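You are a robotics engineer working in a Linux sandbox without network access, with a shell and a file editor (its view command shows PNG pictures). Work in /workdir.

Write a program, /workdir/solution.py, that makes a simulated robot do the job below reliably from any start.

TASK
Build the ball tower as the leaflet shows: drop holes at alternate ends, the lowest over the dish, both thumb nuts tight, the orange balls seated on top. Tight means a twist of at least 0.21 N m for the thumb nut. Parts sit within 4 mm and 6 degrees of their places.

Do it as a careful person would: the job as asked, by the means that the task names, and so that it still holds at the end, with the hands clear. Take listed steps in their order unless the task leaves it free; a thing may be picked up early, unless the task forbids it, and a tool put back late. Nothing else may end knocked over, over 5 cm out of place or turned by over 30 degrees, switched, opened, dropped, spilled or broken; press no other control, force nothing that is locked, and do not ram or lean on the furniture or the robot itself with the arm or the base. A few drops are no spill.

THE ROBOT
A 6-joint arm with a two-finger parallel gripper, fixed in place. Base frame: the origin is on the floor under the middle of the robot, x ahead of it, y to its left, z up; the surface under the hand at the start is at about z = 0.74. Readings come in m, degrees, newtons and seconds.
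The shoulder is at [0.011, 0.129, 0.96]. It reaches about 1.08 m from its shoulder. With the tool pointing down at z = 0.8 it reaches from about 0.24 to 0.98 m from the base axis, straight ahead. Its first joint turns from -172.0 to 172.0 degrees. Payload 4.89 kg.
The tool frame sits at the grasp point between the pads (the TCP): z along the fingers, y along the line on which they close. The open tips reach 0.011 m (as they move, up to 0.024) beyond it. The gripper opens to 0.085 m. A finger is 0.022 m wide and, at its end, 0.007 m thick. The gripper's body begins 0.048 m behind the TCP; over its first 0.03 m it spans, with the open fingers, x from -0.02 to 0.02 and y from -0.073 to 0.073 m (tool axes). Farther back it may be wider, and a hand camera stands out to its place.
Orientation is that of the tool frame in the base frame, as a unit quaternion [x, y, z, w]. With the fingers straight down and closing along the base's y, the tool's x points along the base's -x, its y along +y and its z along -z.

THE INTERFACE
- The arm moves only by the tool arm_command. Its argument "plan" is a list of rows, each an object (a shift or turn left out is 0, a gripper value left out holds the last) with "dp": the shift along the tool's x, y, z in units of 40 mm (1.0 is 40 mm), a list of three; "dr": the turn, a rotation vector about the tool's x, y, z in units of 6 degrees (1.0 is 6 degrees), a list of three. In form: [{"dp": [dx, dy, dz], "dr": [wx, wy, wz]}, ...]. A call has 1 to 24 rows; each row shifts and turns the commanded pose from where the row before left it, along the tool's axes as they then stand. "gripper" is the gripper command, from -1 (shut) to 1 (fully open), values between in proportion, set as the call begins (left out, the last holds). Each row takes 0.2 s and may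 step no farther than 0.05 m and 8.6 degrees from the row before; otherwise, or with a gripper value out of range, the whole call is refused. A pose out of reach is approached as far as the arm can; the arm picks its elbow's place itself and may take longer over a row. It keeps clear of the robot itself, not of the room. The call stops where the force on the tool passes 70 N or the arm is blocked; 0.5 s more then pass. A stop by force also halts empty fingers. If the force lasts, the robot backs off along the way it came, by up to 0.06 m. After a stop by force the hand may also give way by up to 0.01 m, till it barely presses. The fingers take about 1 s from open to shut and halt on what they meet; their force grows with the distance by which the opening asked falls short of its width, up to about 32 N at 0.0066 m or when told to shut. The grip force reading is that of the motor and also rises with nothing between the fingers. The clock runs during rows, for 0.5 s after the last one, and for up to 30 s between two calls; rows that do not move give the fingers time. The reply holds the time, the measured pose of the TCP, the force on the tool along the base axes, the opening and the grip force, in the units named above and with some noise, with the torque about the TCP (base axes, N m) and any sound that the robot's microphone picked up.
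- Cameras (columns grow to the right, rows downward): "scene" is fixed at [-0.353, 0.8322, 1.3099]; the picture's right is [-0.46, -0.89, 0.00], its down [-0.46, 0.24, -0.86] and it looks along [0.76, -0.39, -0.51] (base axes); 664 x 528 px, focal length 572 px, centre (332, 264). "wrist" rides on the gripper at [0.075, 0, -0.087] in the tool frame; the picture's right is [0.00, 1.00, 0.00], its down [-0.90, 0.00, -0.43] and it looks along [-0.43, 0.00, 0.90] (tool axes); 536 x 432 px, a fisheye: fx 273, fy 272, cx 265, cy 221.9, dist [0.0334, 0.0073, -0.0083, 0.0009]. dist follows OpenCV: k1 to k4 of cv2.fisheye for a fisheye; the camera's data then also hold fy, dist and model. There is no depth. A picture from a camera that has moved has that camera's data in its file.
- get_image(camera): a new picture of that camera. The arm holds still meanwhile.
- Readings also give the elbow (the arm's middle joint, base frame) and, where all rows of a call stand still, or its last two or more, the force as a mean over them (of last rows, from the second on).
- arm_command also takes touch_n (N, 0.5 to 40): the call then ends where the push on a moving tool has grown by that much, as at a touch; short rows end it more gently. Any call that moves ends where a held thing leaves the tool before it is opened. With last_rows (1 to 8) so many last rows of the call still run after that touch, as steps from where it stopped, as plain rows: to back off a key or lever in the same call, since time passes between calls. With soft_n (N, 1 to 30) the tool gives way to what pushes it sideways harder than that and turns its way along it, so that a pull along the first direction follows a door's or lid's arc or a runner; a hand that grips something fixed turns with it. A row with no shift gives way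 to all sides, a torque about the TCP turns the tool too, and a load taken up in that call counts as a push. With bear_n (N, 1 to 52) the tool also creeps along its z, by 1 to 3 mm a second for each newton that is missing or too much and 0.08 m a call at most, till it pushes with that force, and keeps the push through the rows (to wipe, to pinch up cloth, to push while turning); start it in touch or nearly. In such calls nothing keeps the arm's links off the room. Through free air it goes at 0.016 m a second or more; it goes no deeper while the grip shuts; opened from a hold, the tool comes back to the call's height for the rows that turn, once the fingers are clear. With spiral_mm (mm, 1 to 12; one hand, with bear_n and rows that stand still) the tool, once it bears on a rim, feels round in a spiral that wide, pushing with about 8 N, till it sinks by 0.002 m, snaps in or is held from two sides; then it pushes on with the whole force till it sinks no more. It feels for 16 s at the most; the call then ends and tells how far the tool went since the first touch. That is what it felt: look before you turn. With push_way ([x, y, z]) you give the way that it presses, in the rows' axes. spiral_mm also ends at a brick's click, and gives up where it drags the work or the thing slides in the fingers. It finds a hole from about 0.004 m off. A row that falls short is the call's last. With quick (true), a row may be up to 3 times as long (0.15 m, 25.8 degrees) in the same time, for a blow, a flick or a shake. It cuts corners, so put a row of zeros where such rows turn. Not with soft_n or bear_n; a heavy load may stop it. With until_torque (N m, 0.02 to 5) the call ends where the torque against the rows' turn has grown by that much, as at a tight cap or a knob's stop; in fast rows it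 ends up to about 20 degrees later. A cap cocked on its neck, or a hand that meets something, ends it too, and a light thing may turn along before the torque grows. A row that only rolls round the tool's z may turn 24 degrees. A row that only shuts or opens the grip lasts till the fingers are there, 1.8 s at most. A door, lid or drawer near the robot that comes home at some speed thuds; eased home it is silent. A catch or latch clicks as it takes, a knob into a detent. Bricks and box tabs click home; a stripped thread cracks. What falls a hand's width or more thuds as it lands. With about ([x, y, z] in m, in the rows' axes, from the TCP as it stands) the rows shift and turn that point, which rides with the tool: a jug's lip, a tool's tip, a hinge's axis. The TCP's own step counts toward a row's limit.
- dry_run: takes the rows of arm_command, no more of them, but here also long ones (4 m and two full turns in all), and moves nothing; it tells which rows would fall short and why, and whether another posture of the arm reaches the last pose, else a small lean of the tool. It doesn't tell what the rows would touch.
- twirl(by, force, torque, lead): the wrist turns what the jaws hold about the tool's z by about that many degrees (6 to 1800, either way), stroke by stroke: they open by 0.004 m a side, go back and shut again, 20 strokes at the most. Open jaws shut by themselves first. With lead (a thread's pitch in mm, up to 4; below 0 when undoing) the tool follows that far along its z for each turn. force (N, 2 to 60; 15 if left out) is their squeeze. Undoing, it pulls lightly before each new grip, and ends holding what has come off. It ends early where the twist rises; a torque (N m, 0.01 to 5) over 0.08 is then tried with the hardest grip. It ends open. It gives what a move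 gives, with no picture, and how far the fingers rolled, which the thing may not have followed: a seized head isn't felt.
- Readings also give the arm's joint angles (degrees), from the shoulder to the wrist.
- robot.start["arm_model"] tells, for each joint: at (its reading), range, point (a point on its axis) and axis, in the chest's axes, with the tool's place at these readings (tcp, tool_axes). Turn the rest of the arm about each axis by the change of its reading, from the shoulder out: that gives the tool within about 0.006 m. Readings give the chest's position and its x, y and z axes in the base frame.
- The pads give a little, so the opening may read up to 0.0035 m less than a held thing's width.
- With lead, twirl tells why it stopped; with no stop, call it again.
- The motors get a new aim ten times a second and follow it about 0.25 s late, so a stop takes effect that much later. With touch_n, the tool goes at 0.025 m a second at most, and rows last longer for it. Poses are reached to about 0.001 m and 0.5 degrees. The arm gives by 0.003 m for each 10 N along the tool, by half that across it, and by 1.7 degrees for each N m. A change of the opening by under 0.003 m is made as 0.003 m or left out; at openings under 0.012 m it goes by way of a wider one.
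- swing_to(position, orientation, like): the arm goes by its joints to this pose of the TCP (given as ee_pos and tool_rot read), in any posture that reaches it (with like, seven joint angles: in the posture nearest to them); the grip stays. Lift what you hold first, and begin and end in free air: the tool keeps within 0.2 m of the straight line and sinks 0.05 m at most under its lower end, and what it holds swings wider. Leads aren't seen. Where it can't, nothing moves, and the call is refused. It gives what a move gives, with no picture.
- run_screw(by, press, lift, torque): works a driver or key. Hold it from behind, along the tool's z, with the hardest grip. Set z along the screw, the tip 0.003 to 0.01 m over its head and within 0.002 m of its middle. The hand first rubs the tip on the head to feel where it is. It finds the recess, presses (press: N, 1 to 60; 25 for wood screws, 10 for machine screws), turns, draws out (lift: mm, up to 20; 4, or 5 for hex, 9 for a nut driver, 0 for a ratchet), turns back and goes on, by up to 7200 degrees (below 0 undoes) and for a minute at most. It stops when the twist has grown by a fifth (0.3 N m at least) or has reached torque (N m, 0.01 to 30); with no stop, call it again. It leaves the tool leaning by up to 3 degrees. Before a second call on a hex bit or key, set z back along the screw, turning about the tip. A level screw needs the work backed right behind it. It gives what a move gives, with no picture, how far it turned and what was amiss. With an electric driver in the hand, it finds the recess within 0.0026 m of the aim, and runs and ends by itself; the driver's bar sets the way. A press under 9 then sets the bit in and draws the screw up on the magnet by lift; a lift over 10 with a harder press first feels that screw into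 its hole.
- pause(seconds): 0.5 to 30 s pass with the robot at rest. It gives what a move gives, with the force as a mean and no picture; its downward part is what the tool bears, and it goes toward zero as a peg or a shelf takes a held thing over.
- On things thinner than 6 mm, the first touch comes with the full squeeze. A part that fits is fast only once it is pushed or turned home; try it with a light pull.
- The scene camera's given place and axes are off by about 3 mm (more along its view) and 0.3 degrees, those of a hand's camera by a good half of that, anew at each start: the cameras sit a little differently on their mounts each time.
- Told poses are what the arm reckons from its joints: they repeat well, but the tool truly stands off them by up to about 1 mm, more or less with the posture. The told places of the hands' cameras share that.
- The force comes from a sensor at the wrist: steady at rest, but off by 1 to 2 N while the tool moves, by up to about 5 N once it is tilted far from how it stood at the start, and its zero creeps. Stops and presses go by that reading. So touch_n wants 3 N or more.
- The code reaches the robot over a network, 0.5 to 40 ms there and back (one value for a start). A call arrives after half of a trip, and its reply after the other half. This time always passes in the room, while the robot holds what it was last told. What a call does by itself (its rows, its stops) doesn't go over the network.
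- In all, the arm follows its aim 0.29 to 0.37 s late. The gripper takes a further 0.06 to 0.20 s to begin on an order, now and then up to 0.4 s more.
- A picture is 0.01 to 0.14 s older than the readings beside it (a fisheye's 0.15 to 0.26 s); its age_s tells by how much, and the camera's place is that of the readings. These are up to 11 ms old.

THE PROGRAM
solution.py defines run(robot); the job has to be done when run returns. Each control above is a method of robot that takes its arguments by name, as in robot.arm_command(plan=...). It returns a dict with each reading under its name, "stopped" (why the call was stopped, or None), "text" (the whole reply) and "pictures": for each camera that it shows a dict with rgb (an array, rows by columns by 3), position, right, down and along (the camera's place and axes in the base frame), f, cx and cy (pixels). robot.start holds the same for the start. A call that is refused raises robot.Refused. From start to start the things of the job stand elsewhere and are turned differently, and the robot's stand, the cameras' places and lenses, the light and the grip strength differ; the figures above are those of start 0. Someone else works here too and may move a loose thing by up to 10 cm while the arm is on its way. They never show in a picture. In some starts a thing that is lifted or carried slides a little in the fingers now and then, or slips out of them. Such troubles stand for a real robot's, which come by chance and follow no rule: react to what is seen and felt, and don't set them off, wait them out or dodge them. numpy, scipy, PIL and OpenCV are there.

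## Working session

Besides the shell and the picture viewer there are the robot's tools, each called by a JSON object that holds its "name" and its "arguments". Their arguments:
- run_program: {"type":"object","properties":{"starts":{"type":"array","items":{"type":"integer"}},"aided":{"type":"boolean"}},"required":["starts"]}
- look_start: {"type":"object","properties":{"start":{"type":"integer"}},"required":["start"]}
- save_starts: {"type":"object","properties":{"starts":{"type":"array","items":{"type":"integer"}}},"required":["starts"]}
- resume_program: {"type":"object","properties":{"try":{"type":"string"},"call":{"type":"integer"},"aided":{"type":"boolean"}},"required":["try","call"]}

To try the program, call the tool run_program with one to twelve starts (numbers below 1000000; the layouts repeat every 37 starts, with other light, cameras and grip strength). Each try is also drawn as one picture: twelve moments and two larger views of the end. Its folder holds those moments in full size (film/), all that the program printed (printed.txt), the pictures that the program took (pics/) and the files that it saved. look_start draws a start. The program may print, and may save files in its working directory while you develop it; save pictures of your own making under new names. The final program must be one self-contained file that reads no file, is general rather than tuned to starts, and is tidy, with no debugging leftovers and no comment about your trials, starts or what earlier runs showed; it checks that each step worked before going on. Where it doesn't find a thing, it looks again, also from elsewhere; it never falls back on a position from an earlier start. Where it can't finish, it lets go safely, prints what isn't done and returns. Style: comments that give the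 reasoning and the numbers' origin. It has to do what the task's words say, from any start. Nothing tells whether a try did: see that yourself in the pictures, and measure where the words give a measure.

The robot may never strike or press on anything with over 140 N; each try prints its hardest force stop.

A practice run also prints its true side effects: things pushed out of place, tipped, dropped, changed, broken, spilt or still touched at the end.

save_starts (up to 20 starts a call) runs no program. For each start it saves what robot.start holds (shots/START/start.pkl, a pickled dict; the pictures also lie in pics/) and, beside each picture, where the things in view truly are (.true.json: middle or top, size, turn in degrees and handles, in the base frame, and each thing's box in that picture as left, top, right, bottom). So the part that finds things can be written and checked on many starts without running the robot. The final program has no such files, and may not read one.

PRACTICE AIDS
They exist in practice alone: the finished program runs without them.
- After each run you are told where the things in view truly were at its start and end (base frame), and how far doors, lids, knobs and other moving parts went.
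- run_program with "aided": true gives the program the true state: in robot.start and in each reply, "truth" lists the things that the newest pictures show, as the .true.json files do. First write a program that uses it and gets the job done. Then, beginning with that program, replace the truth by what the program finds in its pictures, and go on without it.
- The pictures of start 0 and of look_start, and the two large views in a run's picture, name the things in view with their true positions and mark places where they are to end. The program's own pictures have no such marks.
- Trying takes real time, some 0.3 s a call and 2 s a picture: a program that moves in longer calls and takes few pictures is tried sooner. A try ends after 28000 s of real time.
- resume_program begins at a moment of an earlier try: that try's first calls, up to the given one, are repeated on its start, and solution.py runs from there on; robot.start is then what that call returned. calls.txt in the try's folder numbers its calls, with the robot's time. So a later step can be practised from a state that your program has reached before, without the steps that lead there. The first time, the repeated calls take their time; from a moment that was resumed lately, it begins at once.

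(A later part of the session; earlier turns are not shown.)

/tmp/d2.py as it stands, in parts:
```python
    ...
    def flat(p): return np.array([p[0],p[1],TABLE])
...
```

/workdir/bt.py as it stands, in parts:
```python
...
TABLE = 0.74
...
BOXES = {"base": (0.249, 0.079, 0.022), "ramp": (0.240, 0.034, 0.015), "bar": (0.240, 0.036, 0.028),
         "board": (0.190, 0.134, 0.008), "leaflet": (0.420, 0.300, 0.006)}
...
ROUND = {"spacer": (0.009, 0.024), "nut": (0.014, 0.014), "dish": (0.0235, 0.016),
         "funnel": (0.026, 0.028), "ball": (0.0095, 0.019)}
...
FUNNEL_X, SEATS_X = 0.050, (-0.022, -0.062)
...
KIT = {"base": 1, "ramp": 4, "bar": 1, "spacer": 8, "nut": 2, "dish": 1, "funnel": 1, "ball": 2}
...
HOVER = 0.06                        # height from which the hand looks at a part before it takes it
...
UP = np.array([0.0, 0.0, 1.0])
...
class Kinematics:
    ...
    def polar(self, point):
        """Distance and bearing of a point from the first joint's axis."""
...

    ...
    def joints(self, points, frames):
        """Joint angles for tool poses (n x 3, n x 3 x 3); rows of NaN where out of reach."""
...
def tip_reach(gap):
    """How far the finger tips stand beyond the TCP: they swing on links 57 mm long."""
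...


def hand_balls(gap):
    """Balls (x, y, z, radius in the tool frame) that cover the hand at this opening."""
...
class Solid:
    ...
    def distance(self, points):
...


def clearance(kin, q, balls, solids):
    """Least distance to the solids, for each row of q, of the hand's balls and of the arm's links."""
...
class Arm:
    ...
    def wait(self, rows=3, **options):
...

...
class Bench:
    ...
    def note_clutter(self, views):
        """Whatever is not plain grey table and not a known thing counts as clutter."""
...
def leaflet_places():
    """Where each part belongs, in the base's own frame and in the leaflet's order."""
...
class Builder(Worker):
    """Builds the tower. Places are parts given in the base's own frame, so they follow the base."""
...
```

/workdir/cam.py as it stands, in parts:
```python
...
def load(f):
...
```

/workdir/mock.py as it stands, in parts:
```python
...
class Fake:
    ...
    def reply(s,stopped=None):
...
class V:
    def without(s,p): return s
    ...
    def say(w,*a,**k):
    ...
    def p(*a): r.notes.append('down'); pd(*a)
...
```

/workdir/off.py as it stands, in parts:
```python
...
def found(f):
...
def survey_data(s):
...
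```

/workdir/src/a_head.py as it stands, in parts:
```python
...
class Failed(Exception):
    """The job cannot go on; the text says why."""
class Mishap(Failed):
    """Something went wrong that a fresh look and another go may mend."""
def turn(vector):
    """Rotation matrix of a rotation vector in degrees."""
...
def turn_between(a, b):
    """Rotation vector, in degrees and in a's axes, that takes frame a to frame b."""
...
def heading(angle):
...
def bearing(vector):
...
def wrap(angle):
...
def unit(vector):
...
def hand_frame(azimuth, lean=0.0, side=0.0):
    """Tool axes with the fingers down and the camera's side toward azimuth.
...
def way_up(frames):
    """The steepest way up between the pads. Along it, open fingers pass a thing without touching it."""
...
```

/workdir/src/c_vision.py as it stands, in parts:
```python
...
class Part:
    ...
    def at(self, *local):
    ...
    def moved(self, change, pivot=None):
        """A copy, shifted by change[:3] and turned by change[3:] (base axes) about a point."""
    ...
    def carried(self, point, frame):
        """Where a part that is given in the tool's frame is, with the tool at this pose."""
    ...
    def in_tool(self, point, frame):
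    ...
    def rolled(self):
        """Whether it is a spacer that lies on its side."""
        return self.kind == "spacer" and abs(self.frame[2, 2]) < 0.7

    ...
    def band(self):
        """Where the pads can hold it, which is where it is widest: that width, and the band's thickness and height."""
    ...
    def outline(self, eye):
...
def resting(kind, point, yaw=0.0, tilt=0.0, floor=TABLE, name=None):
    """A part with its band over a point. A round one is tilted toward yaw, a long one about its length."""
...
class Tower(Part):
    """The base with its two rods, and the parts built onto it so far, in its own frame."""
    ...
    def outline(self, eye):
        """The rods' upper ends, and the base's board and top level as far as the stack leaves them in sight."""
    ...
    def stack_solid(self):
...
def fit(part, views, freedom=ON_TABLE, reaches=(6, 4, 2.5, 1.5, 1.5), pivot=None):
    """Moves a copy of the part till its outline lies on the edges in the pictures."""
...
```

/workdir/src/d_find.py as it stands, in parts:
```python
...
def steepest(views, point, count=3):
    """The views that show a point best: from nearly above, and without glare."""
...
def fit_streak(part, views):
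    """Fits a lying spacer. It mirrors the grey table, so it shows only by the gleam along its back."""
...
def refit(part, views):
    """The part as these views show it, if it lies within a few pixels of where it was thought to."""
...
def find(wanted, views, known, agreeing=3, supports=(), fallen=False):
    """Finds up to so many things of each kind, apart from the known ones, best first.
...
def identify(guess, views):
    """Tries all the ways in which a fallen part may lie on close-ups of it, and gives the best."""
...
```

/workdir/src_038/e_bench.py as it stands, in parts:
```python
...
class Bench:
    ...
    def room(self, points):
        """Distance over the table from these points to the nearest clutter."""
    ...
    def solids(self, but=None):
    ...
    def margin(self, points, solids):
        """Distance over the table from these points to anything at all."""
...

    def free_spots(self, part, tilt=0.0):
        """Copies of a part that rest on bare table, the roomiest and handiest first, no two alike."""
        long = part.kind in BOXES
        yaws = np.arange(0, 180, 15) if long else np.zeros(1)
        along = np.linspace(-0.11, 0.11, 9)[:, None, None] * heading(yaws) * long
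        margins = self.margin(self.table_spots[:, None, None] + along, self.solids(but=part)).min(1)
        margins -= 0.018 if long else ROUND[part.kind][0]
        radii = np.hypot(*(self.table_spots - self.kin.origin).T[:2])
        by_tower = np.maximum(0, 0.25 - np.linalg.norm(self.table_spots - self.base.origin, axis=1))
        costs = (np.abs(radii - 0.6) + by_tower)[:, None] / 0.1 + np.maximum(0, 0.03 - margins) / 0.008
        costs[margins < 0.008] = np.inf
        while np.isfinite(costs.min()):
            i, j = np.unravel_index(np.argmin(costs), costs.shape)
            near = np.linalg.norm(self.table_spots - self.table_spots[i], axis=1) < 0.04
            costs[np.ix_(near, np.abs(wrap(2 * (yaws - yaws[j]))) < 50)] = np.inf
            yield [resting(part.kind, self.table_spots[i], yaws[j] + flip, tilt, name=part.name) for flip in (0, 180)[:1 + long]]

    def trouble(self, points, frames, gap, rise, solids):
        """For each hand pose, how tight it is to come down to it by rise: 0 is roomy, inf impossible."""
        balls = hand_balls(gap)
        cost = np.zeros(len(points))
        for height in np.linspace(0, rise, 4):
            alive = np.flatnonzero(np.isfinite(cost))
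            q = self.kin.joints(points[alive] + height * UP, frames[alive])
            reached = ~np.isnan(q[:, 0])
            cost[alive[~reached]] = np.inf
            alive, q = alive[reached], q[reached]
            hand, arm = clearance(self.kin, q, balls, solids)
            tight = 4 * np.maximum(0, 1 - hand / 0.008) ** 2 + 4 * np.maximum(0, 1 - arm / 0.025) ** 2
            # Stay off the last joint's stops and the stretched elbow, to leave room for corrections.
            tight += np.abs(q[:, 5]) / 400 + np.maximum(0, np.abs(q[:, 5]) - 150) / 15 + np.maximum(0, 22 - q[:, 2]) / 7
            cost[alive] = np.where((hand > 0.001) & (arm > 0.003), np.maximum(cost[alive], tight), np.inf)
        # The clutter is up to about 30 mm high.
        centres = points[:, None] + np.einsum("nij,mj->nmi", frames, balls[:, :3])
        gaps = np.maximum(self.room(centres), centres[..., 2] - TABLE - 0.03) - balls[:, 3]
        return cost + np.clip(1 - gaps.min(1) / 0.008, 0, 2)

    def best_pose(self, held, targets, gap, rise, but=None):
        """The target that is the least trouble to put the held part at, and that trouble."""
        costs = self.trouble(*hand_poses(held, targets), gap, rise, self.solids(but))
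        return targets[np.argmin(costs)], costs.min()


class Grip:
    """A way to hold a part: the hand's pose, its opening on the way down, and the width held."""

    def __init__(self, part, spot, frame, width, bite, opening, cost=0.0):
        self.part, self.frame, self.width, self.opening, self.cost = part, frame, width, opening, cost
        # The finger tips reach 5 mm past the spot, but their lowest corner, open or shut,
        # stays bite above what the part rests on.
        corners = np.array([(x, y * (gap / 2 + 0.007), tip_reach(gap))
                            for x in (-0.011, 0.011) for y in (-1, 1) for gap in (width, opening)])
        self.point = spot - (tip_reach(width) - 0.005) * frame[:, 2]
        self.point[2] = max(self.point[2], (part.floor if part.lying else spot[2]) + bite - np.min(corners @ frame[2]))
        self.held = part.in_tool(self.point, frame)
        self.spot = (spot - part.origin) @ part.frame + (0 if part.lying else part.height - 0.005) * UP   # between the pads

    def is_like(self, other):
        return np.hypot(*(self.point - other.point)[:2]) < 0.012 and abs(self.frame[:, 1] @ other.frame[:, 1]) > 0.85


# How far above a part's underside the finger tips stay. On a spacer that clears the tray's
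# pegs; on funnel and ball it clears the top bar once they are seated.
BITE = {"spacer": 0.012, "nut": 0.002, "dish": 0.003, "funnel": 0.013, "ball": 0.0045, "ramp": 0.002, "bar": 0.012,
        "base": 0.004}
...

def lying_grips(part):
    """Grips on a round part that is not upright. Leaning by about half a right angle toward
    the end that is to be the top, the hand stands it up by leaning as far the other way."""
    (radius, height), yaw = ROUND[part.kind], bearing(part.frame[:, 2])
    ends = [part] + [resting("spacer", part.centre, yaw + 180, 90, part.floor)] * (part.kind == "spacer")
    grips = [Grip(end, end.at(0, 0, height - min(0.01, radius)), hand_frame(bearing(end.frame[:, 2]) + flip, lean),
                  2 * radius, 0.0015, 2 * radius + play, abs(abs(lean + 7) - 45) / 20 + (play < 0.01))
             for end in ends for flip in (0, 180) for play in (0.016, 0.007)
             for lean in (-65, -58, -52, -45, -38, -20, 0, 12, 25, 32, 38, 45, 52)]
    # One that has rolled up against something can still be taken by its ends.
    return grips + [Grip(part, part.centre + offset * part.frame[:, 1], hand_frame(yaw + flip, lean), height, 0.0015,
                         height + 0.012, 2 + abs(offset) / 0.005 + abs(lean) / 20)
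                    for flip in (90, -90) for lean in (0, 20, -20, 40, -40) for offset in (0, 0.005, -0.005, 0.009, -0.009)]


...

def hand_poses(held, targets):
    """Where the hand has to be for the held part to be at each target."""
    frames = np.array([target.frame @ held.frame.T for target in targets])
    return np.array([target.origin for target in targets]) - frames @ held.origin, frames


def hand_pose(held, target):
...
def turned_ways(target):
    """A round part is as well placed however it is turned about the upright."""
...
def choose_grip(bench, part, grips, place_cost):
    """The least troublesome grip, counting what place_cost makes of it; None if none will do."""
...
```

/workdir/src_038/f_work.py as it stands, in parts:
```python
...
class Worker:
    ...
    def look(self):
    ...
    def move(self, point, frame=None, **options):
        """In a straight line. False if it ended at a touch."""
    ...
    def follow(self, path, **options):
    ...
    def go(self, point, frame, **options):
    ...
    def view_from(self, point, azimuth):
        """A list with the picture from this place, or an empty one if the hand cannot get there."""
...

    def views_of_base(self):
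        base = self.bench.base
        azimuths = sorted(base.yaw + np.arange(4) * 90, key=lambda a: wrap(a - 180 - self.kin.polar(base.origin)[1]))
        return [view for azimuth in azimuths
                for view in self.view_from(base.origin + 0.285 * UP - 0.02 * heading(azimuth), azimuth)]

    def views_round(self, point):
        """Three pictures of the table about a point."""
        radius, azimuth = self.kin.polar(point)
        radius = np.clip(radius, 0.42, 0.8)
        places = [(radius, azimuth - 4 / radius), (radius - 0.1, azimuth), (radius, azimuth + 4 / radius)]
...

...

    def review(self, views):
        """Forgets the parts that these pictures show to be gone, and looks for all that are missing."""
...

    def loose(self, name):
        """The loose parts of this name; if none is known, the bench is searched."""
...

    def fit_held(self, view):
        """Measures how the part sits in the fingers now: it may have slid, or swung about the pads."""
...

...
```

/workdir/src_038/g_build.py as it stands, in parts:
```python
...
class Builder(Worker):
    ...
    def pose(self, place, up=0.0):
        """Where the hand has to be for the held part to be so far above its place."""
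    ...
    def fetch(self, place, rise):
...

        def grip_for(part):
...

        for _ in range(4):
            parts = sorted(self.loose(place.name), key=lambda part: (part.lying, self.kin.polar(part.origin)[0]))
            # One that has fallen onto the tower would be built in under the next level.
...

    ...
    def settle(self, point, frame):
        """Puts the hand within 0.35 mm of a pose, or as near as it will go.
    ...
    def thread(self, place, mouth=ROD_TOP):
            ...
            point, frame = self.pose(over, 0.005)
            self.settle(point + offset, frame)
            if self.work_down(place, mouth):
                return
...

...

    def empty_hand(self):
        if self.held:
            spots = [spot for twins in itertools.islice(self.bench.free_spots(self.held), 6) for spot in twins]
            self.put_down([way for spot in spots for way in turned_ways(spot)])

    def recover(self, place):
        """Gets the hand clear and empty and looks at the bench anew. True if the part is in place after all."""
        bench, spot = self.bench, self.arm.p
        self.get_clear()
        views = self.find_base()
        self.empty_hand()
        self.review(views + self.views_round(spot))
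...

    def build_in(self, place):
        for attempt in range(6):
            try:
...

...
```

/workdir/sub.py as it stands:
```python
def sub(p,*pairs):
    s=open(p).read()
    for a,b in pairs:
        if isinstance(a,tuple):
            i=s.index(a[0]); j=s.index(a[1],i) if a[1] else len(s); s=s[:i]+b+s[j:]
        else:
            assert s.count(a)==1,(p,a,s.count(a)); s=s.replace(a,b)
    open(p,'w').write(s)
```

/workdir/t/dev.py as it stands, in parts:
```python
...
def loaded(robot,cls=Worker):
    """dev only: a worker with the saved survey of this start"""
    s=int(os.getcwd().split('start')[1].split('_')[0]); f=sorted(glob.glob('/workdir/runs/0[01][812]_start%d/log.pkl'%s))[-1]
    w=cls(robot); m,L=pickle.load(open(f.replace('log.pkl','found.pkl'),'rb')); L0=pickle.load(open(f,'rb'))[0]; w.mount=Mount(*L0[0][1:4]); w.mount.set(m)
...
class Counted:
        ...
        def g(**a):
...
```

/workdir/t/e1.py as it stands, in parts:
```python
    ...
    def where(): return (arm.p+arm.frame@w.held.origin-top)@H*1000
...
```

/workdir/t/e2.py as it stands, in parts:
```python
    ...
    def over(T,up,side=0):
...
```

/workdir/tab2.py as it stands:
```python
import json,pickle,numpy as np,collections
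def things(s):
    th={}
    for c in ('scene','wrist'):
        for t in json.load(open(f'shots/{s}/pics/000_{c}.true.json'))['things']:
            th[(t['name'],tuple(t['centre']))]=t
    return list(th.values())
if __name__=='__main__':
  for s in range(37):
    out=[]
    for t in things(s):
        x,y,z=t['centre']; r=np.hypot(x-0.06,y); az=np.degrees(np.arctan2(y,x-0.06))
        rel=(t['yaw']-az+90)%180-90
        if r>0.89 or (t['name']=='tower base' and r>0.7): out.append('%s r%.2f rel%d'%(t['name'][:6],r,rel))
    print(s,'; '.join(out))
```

```bash
cd /workdir && cat > /tmp/p3.py <<'EOF'
import sys; sys.path.insert(0,'/workdir')
from sub import sub
sub('src/e_bench.py',
(('    def free_spots','    def best_pose'),'''    def free_spots(self, part, tilt=0.0):
        """Copies of a part that rest on bare table, no two alike; first those that are roomy, handy and near the part."""
        long = part.kind in BOXES
        yaws = np.arange(0, 180, 15) if long else np.zeros(1)
        along = np.linspace(-0.11, 0.11, 9)[:, None, None] * heading(yaws) * long
        margins = self.margin(self.table_spots[:, None, None] + along, self.solids(but=part)).min(1)
        # One that is put down on an edge needs room to tip over.
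        margins -= part.band[0] / 2 + 0.012 * bool(tilt)
        radii = np.hypot(*(self.table_spots - self.kin.origin).T[:2])
        by_tower, way = (np.hypot(*(self.table_spots - other.centre).T[:2]) for other in (self.base, part))
        costs = np.maximum(0, np.abs(radii - 0.6) - 0.12) + np.maximum(0, 0.25 - by_tower) + 0.6 * way
        costs = costs[:, None] / 0.1 + np.maximum(0, 0.03 - margins) / 0.008
        costs[margins < 0.008] = np.inf
        while np.isfinite(costs.min()):
            i, j = np.unravel_index(np.argmin(costs), costs.shape)
            near = np.linalg.norm(self.table_spots - self.table_spots[i], axis=1) < 0.04
            costs[np.ix_(near, np.abs(wrap(2 * (yaws - yaws[j]))) < 50)] = np.inf
            for flip in (0, 180)[:1 + long]:
                yield resting(part.kind, self.table_spots[i], yaws[j] + flip, tilt, name=part.name)

    def trouble(self, points, frames, gap, rise, solids):
        """For each hand pose, how tight it is to come down to it by rise: 0 is roomy, inf impossible."""
        balls = hand_balls(gap)
        centres = points[:, None] + np.einsum("nij,mj->nmi", frames, balls[:, :3])
        # The clutter is up to about 30 mm high.
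        gaps = np.maximum(self.room(centres), centres[..., 2] - TABLE - 0.03) - balls[:, 3]
        # Where a finger tip would meet the table first, the part is let go that much above it.
        drop = np.maximum(0, TABLE - np.min(centres[..., 2] - balls[:, 3], 1))
        cost, ups = np.where(drop < 0.003, 0.0, np.inf), way_up(frames)
        for height in np.linspace(0, rise, 4):
            alive = np.flatnonzero(np.isfinite(cost))
            q = self.kin.joints(points[alive] + height * ups[alive], frames[alive])
            reached = ~np.isnan(q[:, 0])
            cost[alive[~reached]] = np.inf
            alive, q = alive[reached], q[reached]
            hand, arm = clearance(self.kin, q, balls, solids)
            tight = 4 * np.maximum(0, 1 - hand / 0.008) ** 2 + 4 * np.maximum(0, 1 - arm / 0.025) ** 2
            # Stay off the last joint's stops and the stretched elbow, to leave room for corrections.
            tight += np.abs(q[:, 5]) / 400 + np.maximum(0, np.abs(q[:, 5]) - 150) / 15 + np.maximum(0, 22 - q[:, 2]) / 7
            cost[alive] = np.where((hand > 0.001) & (arm > 0.003), np.maximum(cost[alive], tight), np.inf)
        return cost + np.clip(1 - gaps.min(1) / 0.008, 0, 2) + drop / 0.001

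'''),
(('class Grip:','    def is_like'),'''class Grip:
    """A way to hold a part: the hand's pose, its opening on the way down, and the width held."""

    def __init__(self, part, spot, frame, width, bite, opening, cost=0.0):
        self.part, self.frame, self.width, self.opening, self.cost = part, frame, width, opening, cost
        # The finger tips reach 5 mm past the spot, but their lowest corner, open or shut,
        # stays bite above what the part rests on.
        corners = np.array([(x, y * (gap / 2 + 0.007), tip_reach(gap))
                            for x in (-0.011, 0.011) for y in (-1, 1) for gap in (width, opening)])
        self.point = spot - (tip_reach(width) - 0.005) * frame[:, 2]
        too_deep = max(0, part.floor + bite - self.point[2] - np.min(corners @ frame[2]))
        # Leaning pads reach lowest with a corner, so that is brought toward the spot of a lying part.
        slope, up = frame[2, 0], way_up(frame)
        aside = slope * min(0.011, too_deep / max(slope ** 2, 1e-9)) * part.lying
        self.point += aside * frame[:, 0] + (too_deep - aside * slope) / up[2] * up
        self.held = part.in_tool(self.point, frame)
        self.spot = (spot - part.origin) @ part.frame

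'''),
(('def lying_grips','def hand_poses'),'''def round_grips(part, tilt):
    """Grips across the band of a round part that is to be put down at this tilt. To stand it up, the hand
    leans by half the change toward the end that is to be the top, and then as far the other way."""
    axis, change = part.frame[:, 2], abs(part.tilt - tilt)
    ends = [part] + [resting("spacer", part.centre, bearing(-axis), 90, part.floor)] * part.rolled
    azimuths = range(0, 360, 15) if abs(axis[2]) > 0.996 else (bearing(axis), bearing(-axis))
    width, bite = part.band[0], 0.0015 if part.lying else BITE[part.kind]
    # A spacer is taken nearer its top. The camera is in the way of leaning far to its side.
    grips = [Grip(end, end.at(0, 0, (end.band[2] + 0.003 * part.rolled) * part.lying), hand_frame(azimuth, lean), width, bite,
                  width + play, abs(abs(lean + change / 13) - change / 2) / 15 + (play < 0.01))
             for end in ends for azimuth in azimuths for play in (0.016, 0.007)
             for lean in (-65, -58, -52, -45, -38, -30, -20, -10, 0, 10, 20, 26, 32, 38, 45, 52)]
    # One that has rolled up against something can still be taken by its ends.
    return grips + [Grip(part, part.centre + offset * part.frame[:, 1], hand_frame(bearing(axis) + flip, lean), part.height, bite,
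                         part.height + 0.012, 2 + abs(offset) / 0.005 + abs(lean) / 20) for flip in (90, -90) if part.rolled
                    for lean in (0, 20, -20, 40, -40) for offset in (0, 0.005, -0.005, 0.009, -0.009)]


def long_grips(part, leans, offsets):
    """Grips across a long part however it lies, with the hand tipped sideways if need be."""
    width, thickness, height = part.band
    grips = []
    for flip, lean, side in itertools.product((0, 180), leans, range(-39, 40, 3)):
        frame = hand_frame(part.yaw + flip, lean, side)
        closing, up = (np.abs(way @ part.frame)[1:] for way in (frame[:, 1], way_up(frame)))
        near = np.sign(way_up(frame) @ part.frame[:, 1])
        # What can be pinched, in the cross-section: its middle, its size, along which axis, and the bite.
        pinches = [((0, height), (width, thickness), 0, 0.001)] * int(closing[0] > 0.75)
        # One on its side is taken by its upper edge, so that the lower finger clears the table when it is tipped over.
        pinches += [((near * (width / 2 - 0.008), height), (0.016, thickness), 1, 0.018)] * int(closing[1] > 0.9)
        if part.kind == "ramp" and not part.lying and abs(side) > 6 and abs(lean) < 20:
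            # Where the upper finger cannot get past a ramp, it goes into the channel, and the two take its wall.
            pinches.append(((near * 0.01375, 0.011), (0.0065, 0.008), 0, 0.001))
        for (middle, size, axis, bite), x in itertools.product(pinches, offsets):
            wall, span = size[axis] < 0.007, closing @ size
            grip = Grip(part, part.at(x, *middle) - 0.008 * way_up(frame), frame, min(span, size[axis]), bite, span + 0.009 - 0.003 * wall)
            # How far the tips get past the lower of the two upper corners.
            tips = grip.point + tip_reach(span) * frame[:, 2] - part.at(x, *middle)
            past = (up[1 - axis] * size[1 - axis] - up[axis] * size[axis]) / 2 - tips @ way_up(frame) + 0.008 * abs(frame[2, 0])
            grip.cost = abs(lean) / 20 + abs(side) / 6 + abs(x) / 0.04 + max(0, 0.006 - past) / 0.002 + wall + (1 - closing[axis]) * 10
            if past > 0.002 and (not wall or 0 <= x <= 0.06):
                grips.append(grip)
    return grips


def loose_grips(part, tilt):
    """Grips that are only good for putting a part down elsewhere, at this tilt."""
    if part.kind in ROUND:
        return round_grips(part, tilt)
    return long_grips(part, range(-45, 46, 15), (0, 0.03, -0.03, 0.06, -0.06, 0.09, -0.09))


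def end_grips(part):
    """Grips on a long part's end, with the fingers pointing in along it."""
    return [grip for grip in long_grips(part, (-58, -52, -45, -38, 38, 45, 52), (0.09, -0.09))
            if grip.spot[0] * (grip.frame[:, 2] @ part.frame[:, 0]) < 0]


def swing(held, spot):
    """Hand poses that bring a long part, held by one end and standing steeply on the other, down to a spot.
    On the way the hand comes upright, and the part turns between the pads."""
    pads = np.array([0, 0, 0.017])
    end = np.sign((pads - held.origin) @ held.frame[:, 0])
    foot, axis = spot.at(-end * BOXES[spot.kind][0] / 2, 0, 0), -end * spot.frame[:, 1]
    point, frame = hand_pose(held, spot.moved(np.append(0 * UP, 75 * axis), foot))
    t = np.linspace(0, 1, 36)[:, None]
    frames = frame @ turn(t * turn_between(frame, hand_frame(bearing(np.cross(frame[:, 1], -UP)))))
    # It ends 12 mm short of the table; the rest goes by touch.
    return foot + turn(-72 * t * axis) @ (point + frame @ pads - foot) - frames @ pads, frames


'''))
sub('src/f_work.py',
(('    def views_of_base','    def views_round'),'''    def views_about(self, part, point):
        """Pictures of a part from its four sides, with the hand at about this point."""
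        azimuths = sorted(part.yaw + np.arange(4) * 90, key=lambda a: wrap(a - 180 - self.kin.polar(point)[1]))
        return [view for azimuth in azimuths for view in self.view_from(point - 0.02 * heading(azimuth), azimuth)]

    def views_of_base(self):
        return self.views_about(self.bench.base, self.bench.base.origin + 0.285 * UP)

'''),
(('    def review(','    def loose('),'''    def inspect(self, guess):
        """The fallen part that this is taken for, as it shows from close by; None if it is no such part."""
        radius, azimuth = self.kin.polar(guess.centre)
        beyond_reach, views = max(0, radius - 0.86), []
        for height in (0.09, 0.14, 0.21, 0.32)[guess.kind in BOXES:]:
            if len(views) < 2:
                views += self.views_about(guess, self.kin.at(radius - beyond_reach, azimuth, TABLE + height + beyond_reach))
        if not views:
            return None
        part = identify(guess, views)
        if guess.kind == "spacer" and part.match < 0.5:
            part = fit_streak(guess, views) if guess.rolled else None
        say(self, 'inspect', guess.name, guess.centre * 1000, round(guess.tilt), guess.match, len(views), '->', part and (part.centre * 1000, round(part.tilt), round(part.match, 2)))
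        return part if part and part.match > (0.2 if part.rolled else 0.42) else None

    def review(self, views):
        """Forgets the parts that these pictures show to be gone, and looks for all that are missing."""
        bench, base = self.bench, self.bench.base
        past_tower = [view.without(base.stack_solid()) for view in views]
        for part in list(bench.things):
            seen_in = [view for view in steepest(past_tower, part.centre) if unit(view.eye - part.centre)[2] > 0.85]
            if part.kind in KIT and len(seen_in) == 3 and refit(part, seen_in).match < 0.35:
                say(self, 'gone', part.name, refit(part, seen_in).match)
                bench.things.remove(part)
        # What is not on the table may have fallen onto the base or onto another part.
        for on_top, kind in itertools.product((False, True), KIT if views else ()):
            known = bench.things + base.parts() + [base]
            missing = KIT[kind] - sum(part.kind == kind for part in known)
            if missing > 0 and (kind in ROUND or not on_top):
                supports = [part for part in known if on_top and part.kind in KIT and part.kind in BOXES and not part.lying]
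                finds = find({kind: missing + 2}, views if on_top else past_tower, known, supports=supports, fallen=True)
                # One on a rod is not loose, and what lies amid the clutter is most likely part of that.
                finds = [part for part in finds if min(rod.distance(part.centre) for rod in base.solids()[:2]) > 0]
                finds.sort(key=lambda part: bench.room(part.centre) < 0.006)
                say(self, 'missing', kind, missing, [(p.centre * 1000, round(p.tilt), round(p.match, 2), round(bench.room(p.centre) * 1000)) for p in finds])
                bench.things += itertools.islice(filter(None, map(self.inspect, finds)), missing)

'''),
(('    def fit_held',None),'''    def fit_held(self, view, just_taken=False):
        """Measures how the part sits in the fingers now: it may have slid down, or swung about the pads."""
        rest = self.held.carried(view.tcp, view.frame)
        pads, closing, up = view.tcp + 0.015 * view.frame[:, 2], view.frame[:, 1], way_up(view.frame)
        axes = np.array([np.cross(closing, up), closing, up])

        def fitted(guess, across, down):
            return fit(guess, [view], block_diag([[across], [0.001], [down]] * axes, [[1.0], [3.0], [0.5]] * axes), pivot=pads)

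        # One picture does not tell how far off a small part is. Just taken, it may sit a little beside
        # where it was thought to; any more than that, and any later change, is a slide.
        small = rest.kind in ROUND
        best = fitted(rest, 0.002, 0.0001)
        if not (small and just_taken and best.match > 0.6 and np.linalg.norm(best.centre - rest.centre) < 0.0018):
            best = fitted(rest, *((0.0001, 0.004) if small else (0.005, 0.0015)))
        if best.match < 0.6:
            # A part that was gripped askew may also have turned square to the pads.
            face = rest.frame[:, 2 if small else 1 + np.argmin(np.abs(closing @ rest.frame)[1:])]
            skew = np.degrees(np.arcsin(face @ closing)) * unit(np.cross(closing, face))
            squares = (0, 1) if 3 < np.linalg.norm(skew) < 45 else (0,)
            for square, sink, swung in itertools.product(squares, (0, 0.004, 0.008, 0.013, -0.006, -0.013), (0, 6, -6, 13, -13, 21, -21)):
                guess = rest.moved(np.append(-sink * up, swung * closing + square * skew), pads)
                other = fitted(guess, 0.0005 if small else 0.005, 0.003)
                best = other if other.match > best.match + 0.08 else best
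        d = best.in_tool(view.tcp, view.frame)
        say(self, 'held', best.match, (d.centre - self.held.centre) * 1000, turn_between(self.held.frame, d.frame) @ self.held.frame.T, end=' ')
        self.held = best.in_tool(view.tcp, view.frame)
        return best

    def take(self, part, grip):
        """Picks a part up and lifts it clear of the table."""
        arm, up = self.arm, way_up(grip.frame)
        self.go(grip.point + HOVER * up, grip.frame, gap=grip.opening)
        views = [self.look()]
        seen = refit(grip.part, views)
        if part.rolled and seen.match < 0.5:
            # Seen aslant, a lying spacer has no gleam, only a faint outline.
            seen = fit(grip.part, views)
        self.bench.things.remove(part)
        say(self, 'take', part.name, round(part.tilt), np.degrees(np.arcsin(grip.frame[2, :2])).round(), seen.match, (seen.centre - part.centre)[:2] * 1000, end=' ')
        if seen.match < (0.2 if part.rolled else 0.3 if part.lying else 0.4):
            raise Mishap("the %s is not where it was" % part.name)
        point, frame = hand_pose(grip.held, seen)
        self.bench.failed_grips.append(grip)
        if not self.move(point, frame, step=0.005, touch_n=7) and arm.p[2] > point[2] + 0.002:
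            raise Mishap("the fingers came down on something beside the %s" % part.name)
        # Asked for 10 mm less than the width, the fingers press with their full force.
        arm.wait(4, gap=max(0, grip.width - 0.01))
        self.grip, self.held = grip, seen.in_tool(arm.p, arm.frame)
        self.held.origin[1] -= self.held.at(grip.spot)[1]
        say(self, 'gap', arm.gap * 1000, arm.reply['grasp_force'], end=' ')
        self.move(point + HOVER * UP, step=0.012, still=3)
        self.bench.failed_grips.pop()
        self.fit_held(self.look(), just_taken=True)

    def let_go(self, rise):
        self.held = None
        self.arm.wait(4, gap=self.grip.opening)
        self.move(self.arm.p + rise * way_up(self.arm.frame), step=0.015, still=3)

    def touch_down(self, point, frame):
        """Brings the held part down on the table, which it should meet with the hand at this pose."""
        arm, bench = self.arm, self.bench
        self.go(point + HOVER * way_up(frame), frame)
        self.move(point + 0.015 * UP, frame, step=0.008, touch_n=7)
        self.move(point - 0.006 * UP, frame, step=0.004, touch_n=4)
        say(self, 'put', (arm.p[2] - point[2]) * 1000)
        if arm.p[2] > point[2] + 0.009:
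            bench.table_spots = bench.table_spots[np.hypot(*(bench.table_spots - point).T[:2]) > 0.06]
            raise Mishap("something is in the way of putting the %s down" % self.held.name)

    def put_down(self, spots):
        """Puts the held part on the table, at one of these spots."""
        spot, _ = self.bench.best_pose(self.held, spots, self.grip.opening, HOVER)
        self.touch_down(*hand_pose(self.held, spot))
        self.let_go(HOVER)
        if spot.lying:
            self.review(self.views_round(spot.centre))
        else:
            self.bench.things.append(spot)

    def turn_over(self, part, spots):
        """Turns a long part that lies on its back end over end, onto one of these spots. False if there is no room."""
        arm, bench = self.arm, self.bench

        def troubles(held, gap):
            ways = [swing(held, spot) for spot in spots]
            return [bench.trouble(points[::7], frames[::7], gap, HOVER, bench.solids(but=part)).max() for points, frames in ways]

        grip = choose_grip(bench, part, end_grips(part), lambda held, gap: min(troubles(held, gap), default=np.inf))
        if grip:
            self.take(part, grip)
            spot = spots[np.argmin(troubles(self.held, grip.opening))]
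            points, frames = swing(self.held, spot)
            self.touch_down(points[0], frames[0])
            arm.follow(points[1:] + np.linspace(1, 0, len(points) - 1)[:, None] * (arm.p - points[0]), frames[1:])
            say(self, 'swung', arm.stopped, arm.force, arm.gap * 1000, end=' ')
            self.move(arm.p - 0.025 * UP, step=0.004, touch_n=7)
            say(self, (arm.p[2] - points[-1, 2]) * 1000)
            self.let_go(HOVER)
            self.review(self.views_round(spot.centre))
        return grip is not None

    def bring_near(self, parts, grip_for):
        """Stands one of these parts on a spot where grip_for finds a grip for it.

        Where the hand cannot turn a lying one that far, or it is too hemmed in, it is first put down halfway:
        a round part on its side, a long one on an edge from which it tips flat. The bar would not stay
        on its legs that way, so it is tipped onto its back.
        """
        bench = self.bench
        for halfway, part in itertools.product((False, True), parts):
            tilts = {"ramp": (45, -45), "bar": (135, -135)}.get(part.kind, (90,)) * part.lying if halfway else (0,)
            usable = (spot for tilt in tilts for spot in itertools.islice(bench.free_spots(part, tilt), 8 if halfway else 40)
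                      if halfway or grip_for(spot))
            spots = [way for spot in itertools.islice(usable, 4 if part.kind in ROUND else 16) for way in turned_ways(spot)]
            if part.kind in BOXES and abs(part.tilt) > 135:
                if not halfway and self.turn_over(part, spots):
                    return
            elif spots:
                grip = choose_grip(bench, part, loose_grips(part, spots[0].tilt),
                                   lambda held, gap: bench.best_pose(held, spots, gap, HOVER, but=part)[1])
                if grip:
                    self.take(part, grip)
                    self.put_down(spots)
                    return
        raise Failed("the %s lies where the hand cannot get at it" % parts[0].name)
'''))
sub('src/g_build.py',
('''        for _ in range(4):
            parts = sorted''','''        for _ in range(7):
            parts = sorted'''),
('''            self.settle(point + offset, frame)
''','''            self.settle(point + offset @ [np.cross(UP, frame[:, 1]), frame[:, 1]], frame)
'''),
(('    def empty_hand','    def recover'),'''    def empty_hand(self):
        """Puts the held part down upright if that can be done, else as it was found."""
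        if self.held:
            part = self.held.carried(self.arm.p, self.arm.frame)
            for tilt in (0, self.grip.part.tilt):
                spots = [way for spot in itertools.islice(self.bench.free_spots(part, tilt), 10) for way in turned_ways(spot)]
                if spots and self.bench.best_pose(self.held, spots, self.grip.opening, HOVER)[1] < np.inf:
                    return self.put_down(spots)
            raise Failed("there is no room to put the %s down" % part.name)

'''),
('for attempt in range(6):','for attempt in range(8):'))
EOF
python3 /tmp/p3.py && ./build.sh t/dev.py t/e9.py && timeout 560 python3 mock.py 2>&1 | cut -c1-330
```

```text
Traceback (most recent call last):
  File "/workdir/mock.py", line 57, in <module>
    for s in (map(int,sys.argv[1:]) if sys.argv[1:] else sorted(allsurveys(),key=lambda s:s%37)): play(s)
                                                                                                  ~~~~^^^
  File "/workdir/mock.py", line 51, in play
    try: w.build(); res='ok'
         ~~~~~~~^^
  File "/workdir/bt.py", line 2073, in build
    self.build_in(place)
    ~~~~~~~~~~~~~^^^^^^^
  File "/workdir/bt.py", line 2058, in build_in
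    self.add(place)
    ~~~~~~~~^^^^^^^
  File "/workdir/mock.py", line 47, in a
    def a(place): w.now=place.name[:4]; add(place)
                                        ~~~^^^^^^^
  File "/workdir/bt.py", line 1979, in add
    {"spacer": self.add_threaded, "ramp": self.add_threaded, "bar": self.add_threaded,
    ~~~~~~~~~~~~~~~~~~~~~~~~~~~~~~~~~~~~~~~~~~~~~~~~~~~~~~~~~~~~~~~~~~~~~~~~~~~~~~~~~~
  File "/workdir/bt.py", line 1900, in add_threaded
    self.thread(self.fetch(place, rise))
                ~~~~~~~~~~^^^^^^^^^^^^^
  File "/workdir/bt.py", line 1776, in fetch
    self.bring_near(parts, grip_for)
    ~~~~~~~~~~~~~~~^^^^^^^^^^^^^^^^^
  File "/workdir/bt.py", line 1708, in bring_near
    grip = choose_grip(bench, part, loose_grips(part, spots[0].tilt),
                                    ~~~~~~~~~~~^^^^^^^^^^^^^^^^^^^^^
  File "/workdir/bt.py", line 1320, in loose_grips
    return round_grips(part, tilt)
  File "/workdir/bt.py", line 1276, in round_grips
    ends = [part] + [resting("spacer", part.centre, bearing(-axis), 90, part.floor)] * part.rolled
                    ~~~~~~~~~~~~~~~~~~~~~~~~~~~~~~~~~~~~~~~~~~~~~~~~~~~~~~~~~~~~~~~~~^~~~~~~~~~~~~
TypeError: can't multiply sequence by non-int of type 'numpy.bool'
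```

```bash
cd /workdir && python3 - <<'EOF'
from sub import sub
sub('src/c_vision.py',('return self.kind == "spacer" and abs(self.frame[2, 2]) < 0.7','return self.kind == "spacer" and bool(abs(self.frame[2, 2]) < 0.7)'))
EOF
./build.sh t/dev.py t/e9.py && (timeout 570 python3 mock.py 0 38 39 40 41 5 43 44 8 9 2>&1 | cut -c1-330 & timeout 570 python3 mock.py 48 12 13 52 16 57 58 59 60 61 30 2>&1 | cut -c1-330; wait); ls runs | grep -E '^01[12]' | tr '\n' ' '
```

```text
Traceback (most recent call last):
  File "/workdir/mock.py", line 57, in <module>
    for s in (map(int,sys.argv[1:]) if sys.argv[1:] else sorted(allsurveys(),key=lambda s:s%37)): play(s)
                                                                                                  ~~~~^^^
  File "/workdir/mock.py", line 51, in play
    try: w.build(); res='ok'
         ~~~~~~~^^
  File "/workdir/bt.py", line 2073, in build
    self.build_in(place)
    ~~~~~~~~~~~~~^^^^^^^
  File "/workdir/bt.py", line 2058, in build_in
    self.add(place)
    ~~~~~~~~^^^^^^^
  File "/workdir/mock.py", line 47, in a
    def a(place): w.now=place.name[:4]; add(place)
                                        ~~~^^^^^^^
  File "/workdir/bt.py", line 1979, in add
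    {"spacer": self.add_threaded, "ramp": self.add_threaded, "bar": self.add_threaded,
    ~~~~~~~~~~~~~~~~~~~~~~~~~~~~~~~~~~~~~~~~~~~~~~~~~~~~~~~~~~~~~~~~~~~~~~~~~~~~~~~~~~
  File "/workdir/bt.py", line 1900, in add_threaded
    self.thread(self.fetch(place, rise))
                ~~~~~~~~~~^^^^^^^^^^^^^
  File "/workdir/bt.py", line 1776, in fetch
    self.bring_near(parts, grip_for)
    ~~~~~~~~~~~~~~~^^^^^^^^^^^^^^^^^
  File "/workdir/bt.py", line 1711, in bring_near
    self.take(part, grip)
    ~~~~~~~~~^^^^^^^^^^^^
  File "/workdir/mock.py", line 45, in t
    if verbose or abs(lean)>20 or abs(side)>1 or part.lying: r.notes.append('%s%s(%.0f,%.0f%s)'%(part.name[:4],'L'*int(part.lying),lean,side,'W'*(grip.width<.01)))
                                                                                                                                             ~~~^^~~~~~~~~~~~~~~~
TypeError: can't multiply sequence by non-int of type 'numpy.bool'
Traceback (most recent call last):
  File "/workdir/mock.py", line 57, in <module>
    for s in (map(int,sys.argv[1:]) if sys.argv[1:] else sorted(allsurveys(),key=lambda s:s%37)): play(s)
                                                                                                  ~~~~^^^
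  File "/workdir/mock.py", line 51, in play
    try: w.build(); res='ok'
         ~~~~~~~^^
  File "/workdir/bt.py", line 2073, in build
    self.build_in(place)
    ~~~~~~~~~~~~~^^^^^^^
  File "/workdir/bt.py", line 2058, in build_in
    self.add(place)
    ~~~~~~~~^^^^^^^
  File "/workdir/mock.py", line 47, in a
    def a(place): w.now=place.name[:4]; add(place)
                                        ~~~^^^^^^^
  File "/workdir/bt.py", line 1979, in add
    {"spacer": self.add_threaded, "ramp": self.add_threaded, "bar": self.add_threaded,
    ~~~~~~~~~~~~~~~~~~~~~~~~~~~~~~~~~~~~~~~~~~~~~~~~~~~~~~~~~~~~~~~~~~~~~~~~~~~~~~~~~~
  File "/workdir/bt.py", line 1900, in add_threaded
    self.thread(self.fetch(place, rise))
                ~~~~~~~~~~^^^^^^^^^^^^^
  File "/workdir/bt.py", line 1776, in fetch
    self.bring_near(parts, grip_for)
    ~~~~~~~~~~~~~~~^^^^^^^^^^^^^^^^^
  File "/workdir/bt.py", line 1711, in bring_near
    self.take(part, grip)
    ~~~~~~~~~^^^^^^^^^^^^
  File "/workdir/mock.py", line 45, in t
    if verbose or abs(lean)>20 or abs(side)>1 or part.lying: r.notes.append('%s%s(%.0f,%.0f%s)'%(part.name[:4],'L'*int(part.lying),lean,side,'W'*(grip.width<.01)))
                                                                                                                                             ~~~^^~~~~~~~~~~~~~~~
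TypeError: can't multiply sequence by non-int of type 'numpy.bool'
011_start38 011_start39 012_start40 012_start41 012_start43 012_start44 012_start47 012_start48 012_start52 012_start57 012_start58 012_start59 012_start60 012_start61 
```

```bash
cd /workdir && sed -i "s/'W'\*(grip.width<.01)/'W'*int(grip.width<.01)/" mock.py && (timeout 570 python3 mock.py 0 38 39 40 41 5 43 44 8 9 2>&1 | cut -c1-330 & timeout 570 python3 mock.py 48 12 13 52 16 57 58 59 60 61 30 2>&1 | cut -c1-330; wait)
```

```text
0 L0 ok 1060s cpu13 low 15 mean 195 rest 121 max 190 spacL(45,0) down
38 L1 ok 1073s cpu14 low 20 mean 235 rest 123 max 188 bar(0,-18) down
39 L2 ok 1044s cpu9 low 19 mean 188 rest 162 max 287 down
40 L3 ok 1077s cpu12 low 17 mean 227 rest 128 max 180 down
41 L4 ok 1091s cpu11 low 19 mean 247 rest 121 max 227 bar(13,27) down nut(-45,0) down
5 L5 ok 1067s cpu14 low 20 mean 177 rest 118 max 172 yell(0,21W) down spacL(-38,0) down bar(24,0)
43 L6 ok 1102s cpu15 low 21 mean 199 rest 126 max 239 red(0,9) down
44 L7 ok 1063s cpu11 low 18 mean 210 rest 139 max 216 spacL(45,0) down
8 L8 ok 1105s cpu14 low 22 mean 212 rest 132 max 260 spacL(45,0) down bar(13,30) down nut(-26,0) down
9 L9 ok 1110s cpu17 low 20 mean 206 rest 117 max 223 red(0,-27W) down spacL(-38,0) down bar(0,9) down
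48 L11 ok 1116s cpu15 low 18 mean 210 rest 134 max 238 yell(0,24W) down spacL(-32,0) down
12 L12 ok 1113s cpu15 low 17 mean 279 rest 112 max 170 base [-43.62  -5.77  -0.     0.     0.     0.  ] 0.007711630617800357 0.8621657297749402 base 0.0 [0. 0. 0.] bar(0,21) down
13 L13 ok 1045s cpu12 low 20 mean 196 rest 126 max 241 down
52 L15 ok 1090s cpu13 low 19 mean 209 rest 123 max 188 bar(14,21) down
16 L16 ok 1188s cpu16 low 20 mean 218 rest 104 max 172 base [-33.54 -28.48  -0.     0.     0.     0.  ] 0.02312759754704398 0.8564813093940951 base 0.0 [0. 0. 0.] spacL(-38,0) down blue(0,27W) down bar(0,18) down
57 L20 ok 1061s cpu11 low 20 mean 210 rest 128 max 238 dish(-24,0) bar(-32,0) down
58 L21 ok 1114s cpu13 low 19 mean 192 rest 127 max 215 bar(-14,21) down
59 L22 ok 1094s cpu14 low 20 mean 209 rest 120 max 192 yell(-15,9) down
60 L23 FAILED the bar lies where the hand cannot get at it 542s cpu10 low 12 mean 188 rest 130 max 241 yell(0,9) down spac(24,0)
61 L24 ok 1038s cpu14 low 17 mean 247 rest 143 max 186 red(0,-9) down
30 L30 ok 1081s cpu13 low 18 mean 206 rest 124 max 198 yell(0,24W) down
```

```bash
cd /workdir && cat t/survey2.py; cat > /tmp/t2.py <<'EOF'
import sys; sys.path.insert(0,'/workdir')
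from off import *
import mock,bt
for s in (60,8,41):
    Vs,F=survey_data(s); st=pickle.load(open(f'shots/{s%37}/start.pkl','rb')); r=mock.Fake(st); w=Builder(r); r.w=w
    b=w.bench; b.base=Tower([p for p in F if p.kind=='base'][0]); b.things=[p for p in F if p.kind!='base']; b.note_clutter(Vs)
    bar=[p for p in F if p.kind=='bar'][0]; b.things=[p for p in b.things if p.kind in('bar','leaflet','board','nut','funnel','ball')]
    b.base.built=leaflet_places()[:13]
    print(s,'polar',w.kin.polar(bar.origin),'yaw rel',wrap(bar.yaw-w.kin.polar(bar.origin)[1]),[round(w.kin.polar(bar.at(x,0,0))[0],3) for x in (-.12,.12)])
    for side in range(18,46,3):
        G=[]
        for flip,sg,lean,x in itertools.product((0,180),(1,-1),range(-45,46,15),(0,.03,-.03,.06,-.06,.09,-.09,.11,-.11)):
            f=hand_frame(bar.yaw+flip,lean,side*sg); G.append((Grip(bar,bar.at(x,0,.024)-.008*way_up(f),f,.034,.001,.043),lean,x))
        c=b.trouble(np.array([g[0].point for g in G]),np.array([g[0].frame for g in G]),.043,HOVER,b.solids(but=bar))
        reach=~np.isnan(w.kin.joints(np.array([g[0].point for g in G]),np.array([g[0].frame for g in G]))[:,0])
        i=np.argmin(c); print('  ',side,reach.sum(),np.isfinite(c).sum(),round(c[i],1),G[i][1:])
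    print(sorted({round(np.degrees(np.arcsin(g.frame[2,1]))) for g in loose_grips(bar,0)}))
EOF
python3 /tmp/t2.py
```

```text
def run(robot):
    import pickle,time
    w=Worker(robot); log=[]; look=w.look
    def lk():
        v=look(); log.append(('s' if len(log)<13 else 'b',v.data,w.arm.p,w.arm.frame,w.arm.gap)); pickle.dump((log,None),open('log.pkl','wb')); return v
    w.look=lk
    w.survey(); b=w.bench
    pickle.dump((w.mount.error,[(p.kind,p.origin,p.frame,p.name,p.match) for p in [b.base]+b.things]),open('found.pkl','wb'))
    print(len(log),len(b.things),min(p.match for p in b.things).round(2))
60 polar (np.float64(1.0175006797687214), np.float64(30.33594824219215)) yaw rel 111.85090737619282 [np.float64(1.068), np.float64(0.979)]
   18 30 0 inf (-45, 0)
   21 36 0 inf (-45, 0)
   24 46 0 inf (-45, 0)
   27 54 0 inf (-45, 0)
   30 64 0 inf (-45, 0)
   33 70 0 inf (-45, 0)
   36 76 4 1.7 (-15, 0)
   39 82 8 0.4 (-15, 0)
   42 86 12 0.2 (-15, 0)
   45 90 14 0.1 (-15, 0)
[-33, -30, -27, -24, -21, -18, -15, -12, -9, -6, -3, 0, 3, 6, 9, 12, 15, 18, 21, 24, 27, 30, 33]
8 polar (np.float64(1.0582687690044725), np.float64(28.700710155845925)) yaw rel -103.7625026019409 [np.float64(1.093), np.float64(1.036)]
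   18 0 0 inf (-45, 0)
   21 0 0 inf (-45, 0)
   24 0 0 inf (-45, 0)
   27 0 0 inf (-45, 0)
   30 4 4 1.7 (-15, 0.11)
   33 18 18 0.6 (-15, 0.11)
   36 24 14 0.4 (-15, 0.11)
   39 36 14 0.2 (-30, 0.11)
   42 44 16 0.2 (-30, 0.11)
   45 52 18 0.2 (-30, 0.11)
[-33, -30, -27, -24, -21, -18, -15, -12, -9, -6, -3, 0, 3, 6, 9, 12, 15, 18, 21, 24, 27, 30, 33]
41 polar (np.float64(1.0352442960946338), np.float64(28.986624390502588)) yaw rel -101.37907973229301 [np.float64(1.065), np.float64(1.018)]
   18 0 0 inf (-45, 0)
   21 0 0 inf (-45, 0)
   24 4 4 2.5 (-15, 0.11)
   27 24 24 0.8 (-15, 0.11)
   30 36 36 0.6 (-15, 0.06)
   33 46 40 0.4 (-15, 0.11)
   36 66 50 0.3 (-30, -0.03)
   39 74 52 0.2 (-30, 0.11)
   42 82 50 0.2 (-45, 0.11)
   45 84 50 0.2 (-45, 0.11)
[-33, -30, -27, -24, -21, -18, -15, -12, -9, -6, -3, 0, 3, 6, 9, 12, 15, 18, 21, 24, 27, 30, 33]
```

```bash
cd /workdir && python3 - <<'EOF'
from sub import sub
sub('src/e_bench.py',
(('def long_grips','def loose_grips'),'''def long_grips(part, leans, offsets):
    """Grips across a long part however it lies, with the hand tipped sideways if need be."""
    width, thickness, height = part.band
    grips = []
    for flip, lean, side in itertools.product((0, 180), leans, range(-48, 49, 3)):
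        frame = hand_frame(part.yaw + flip, lean, side)
        up, near = way_up(frame), np.sign(way_up(frame) @ part.frame[:, 1])
        across, upward = np.abs([frame[:, 1], up] @ part.frame)[:, 1:]
        # What can be pinched: where along the part; its middle and size in the cross-section; along which of these; the bite.
        pinches = [(offsets, (0, height), (width, thickness), 0, 0.001)] * int(across[0] > 0.75)
        # One on its side is taken by its upper edge, so that the lower finger clears the table when it is tipped over.
        pinches += [(offsets, (near * (width / 2 - 0.008), height), (0.016, thickness), 1, 0.018)] * int(across[1] > 0.9)
        # Where the upper finger cannot get past, it goes into the ramp's channel or the bar's big hole, and the two take the wall.
        if not part.lying and abs(side) > 6 and abs(lean) < 20:
            pinches.append(((0, 0.03, 0.05), (near * 0.01375, 0.011), (0.0065, 0.008), 0, 0.001) if part.kind == "ramp" else
                           ((FUNNEL_X,), (near * 0.01335, height), (0.0093, thickness), 0, 0.009))
        for places, middle, size, axis, bite in pinches:
            span, corner = across @ size, (upward[1 - axis] * size[1 - axis] - upward[axis] * size[axis]) / 2
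            for x in places:
                grip = Grip(part, part.at(x, *middle) - 0.008 * up, frame, min(span, size[axis]), bite, span + 0.006 + span / 10)
                # How far the tips get past the lower of the two upper corners.
                past = corner - (grip.point + tip_reach(span) * frame[:, 2] - part.at(x, *middle)) @ up + 0.008 * abs(frame[2, 0])
                grip.cost = abs(lean) / 20 + abs(side) / 6 + abs(x) / 0.04 + max(0, 0.006 - past) / 0.001 + 10 * (1 - across[axis])
                grips += [grip] * int(past > 0.002)
    return grips


'''))
EOF
./build.sh t/survey2.py && (timeout 570 python3 mock.py 60 38 41 5 43 8 9 2>&1 | cut -c1-330 & timeout 570 python3 mock.py 48 12 52 16 58 59 30 2>&1 | cut -c1-330; wait)
```

```text
60 L23 FAILED the bar lies where the hand cannot get at it 542s cpu10 low 12 mean 188 rest 130 max 241 yell(0,9W) down spac(24,0)
38 L1 ok 1073s cpu13 low 20 mean 235 rest 123 max 188 bar(0,-18) down
41 L4 ok 1096s cpu12 low 19 mean 251 rest 119 max 202 bar(0,27W) down nut(-45,0) down
5 L5 ok 1067s cpu15 low 20 mean 177 rest 118 max 172 yell(0,21W) down spacL(-38,0) down bar(24,0)
43 L6 ok 1102s cpu16 low 21 mean 199 rest 126 max 239 red(0,9) down
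8 L8 ok 1104s cpu15 low 22 mean 215 rest 132 max 260 spacL(45,0) down bar(13,30W) down nut(-26,0) down
9 L9 ok 1109s cpu18 low 20 mean 206 rest 117 max 223 red(0,-27W) down spacL(-38,0) down bar(0,9) down
48 L11 ok 1116s cpu14 low 18 mean 210 rest 134 max 238 yell(0,24W) down spacL(-32,0) down
12 L12 ok 1119s cpu14 low 17 mean 276 rest 112 max 170 base [-43.62  -5.77  -0.     0.     0.     0.  ] 0.007711630617800357 0.8621657297749402 base 0.0 [0. 0. 0.] bar(0,18W) down
52 L15 ok 1090s cpu14 low 19 mean 209 rest 123 max 188 bar(14,21) down
16 L16 ok 1189s cpu18 low 20 mean 218 rest 104 max 172 base [-33.54 -28.48  -0.     0.     0.     0.  ] 0.02312759754704398 0.8564813093940951 base 0.0 [0. 0. 0.] spacL(-38,0) down blue(0,30W) down bar(0,18) down
58 L21 ok 1114s cpu14 low 19 mean 192 rest 127 max 215 bar(-14,21) down
59 L22 ok 1093s cpu14 low 20 mean 209 rest 120 max 192 yell(-15,12W) down
30 L30 ok 1081s cpu14 low 18 mean 206 rest 124 max 198 yell(0,24W) down
```

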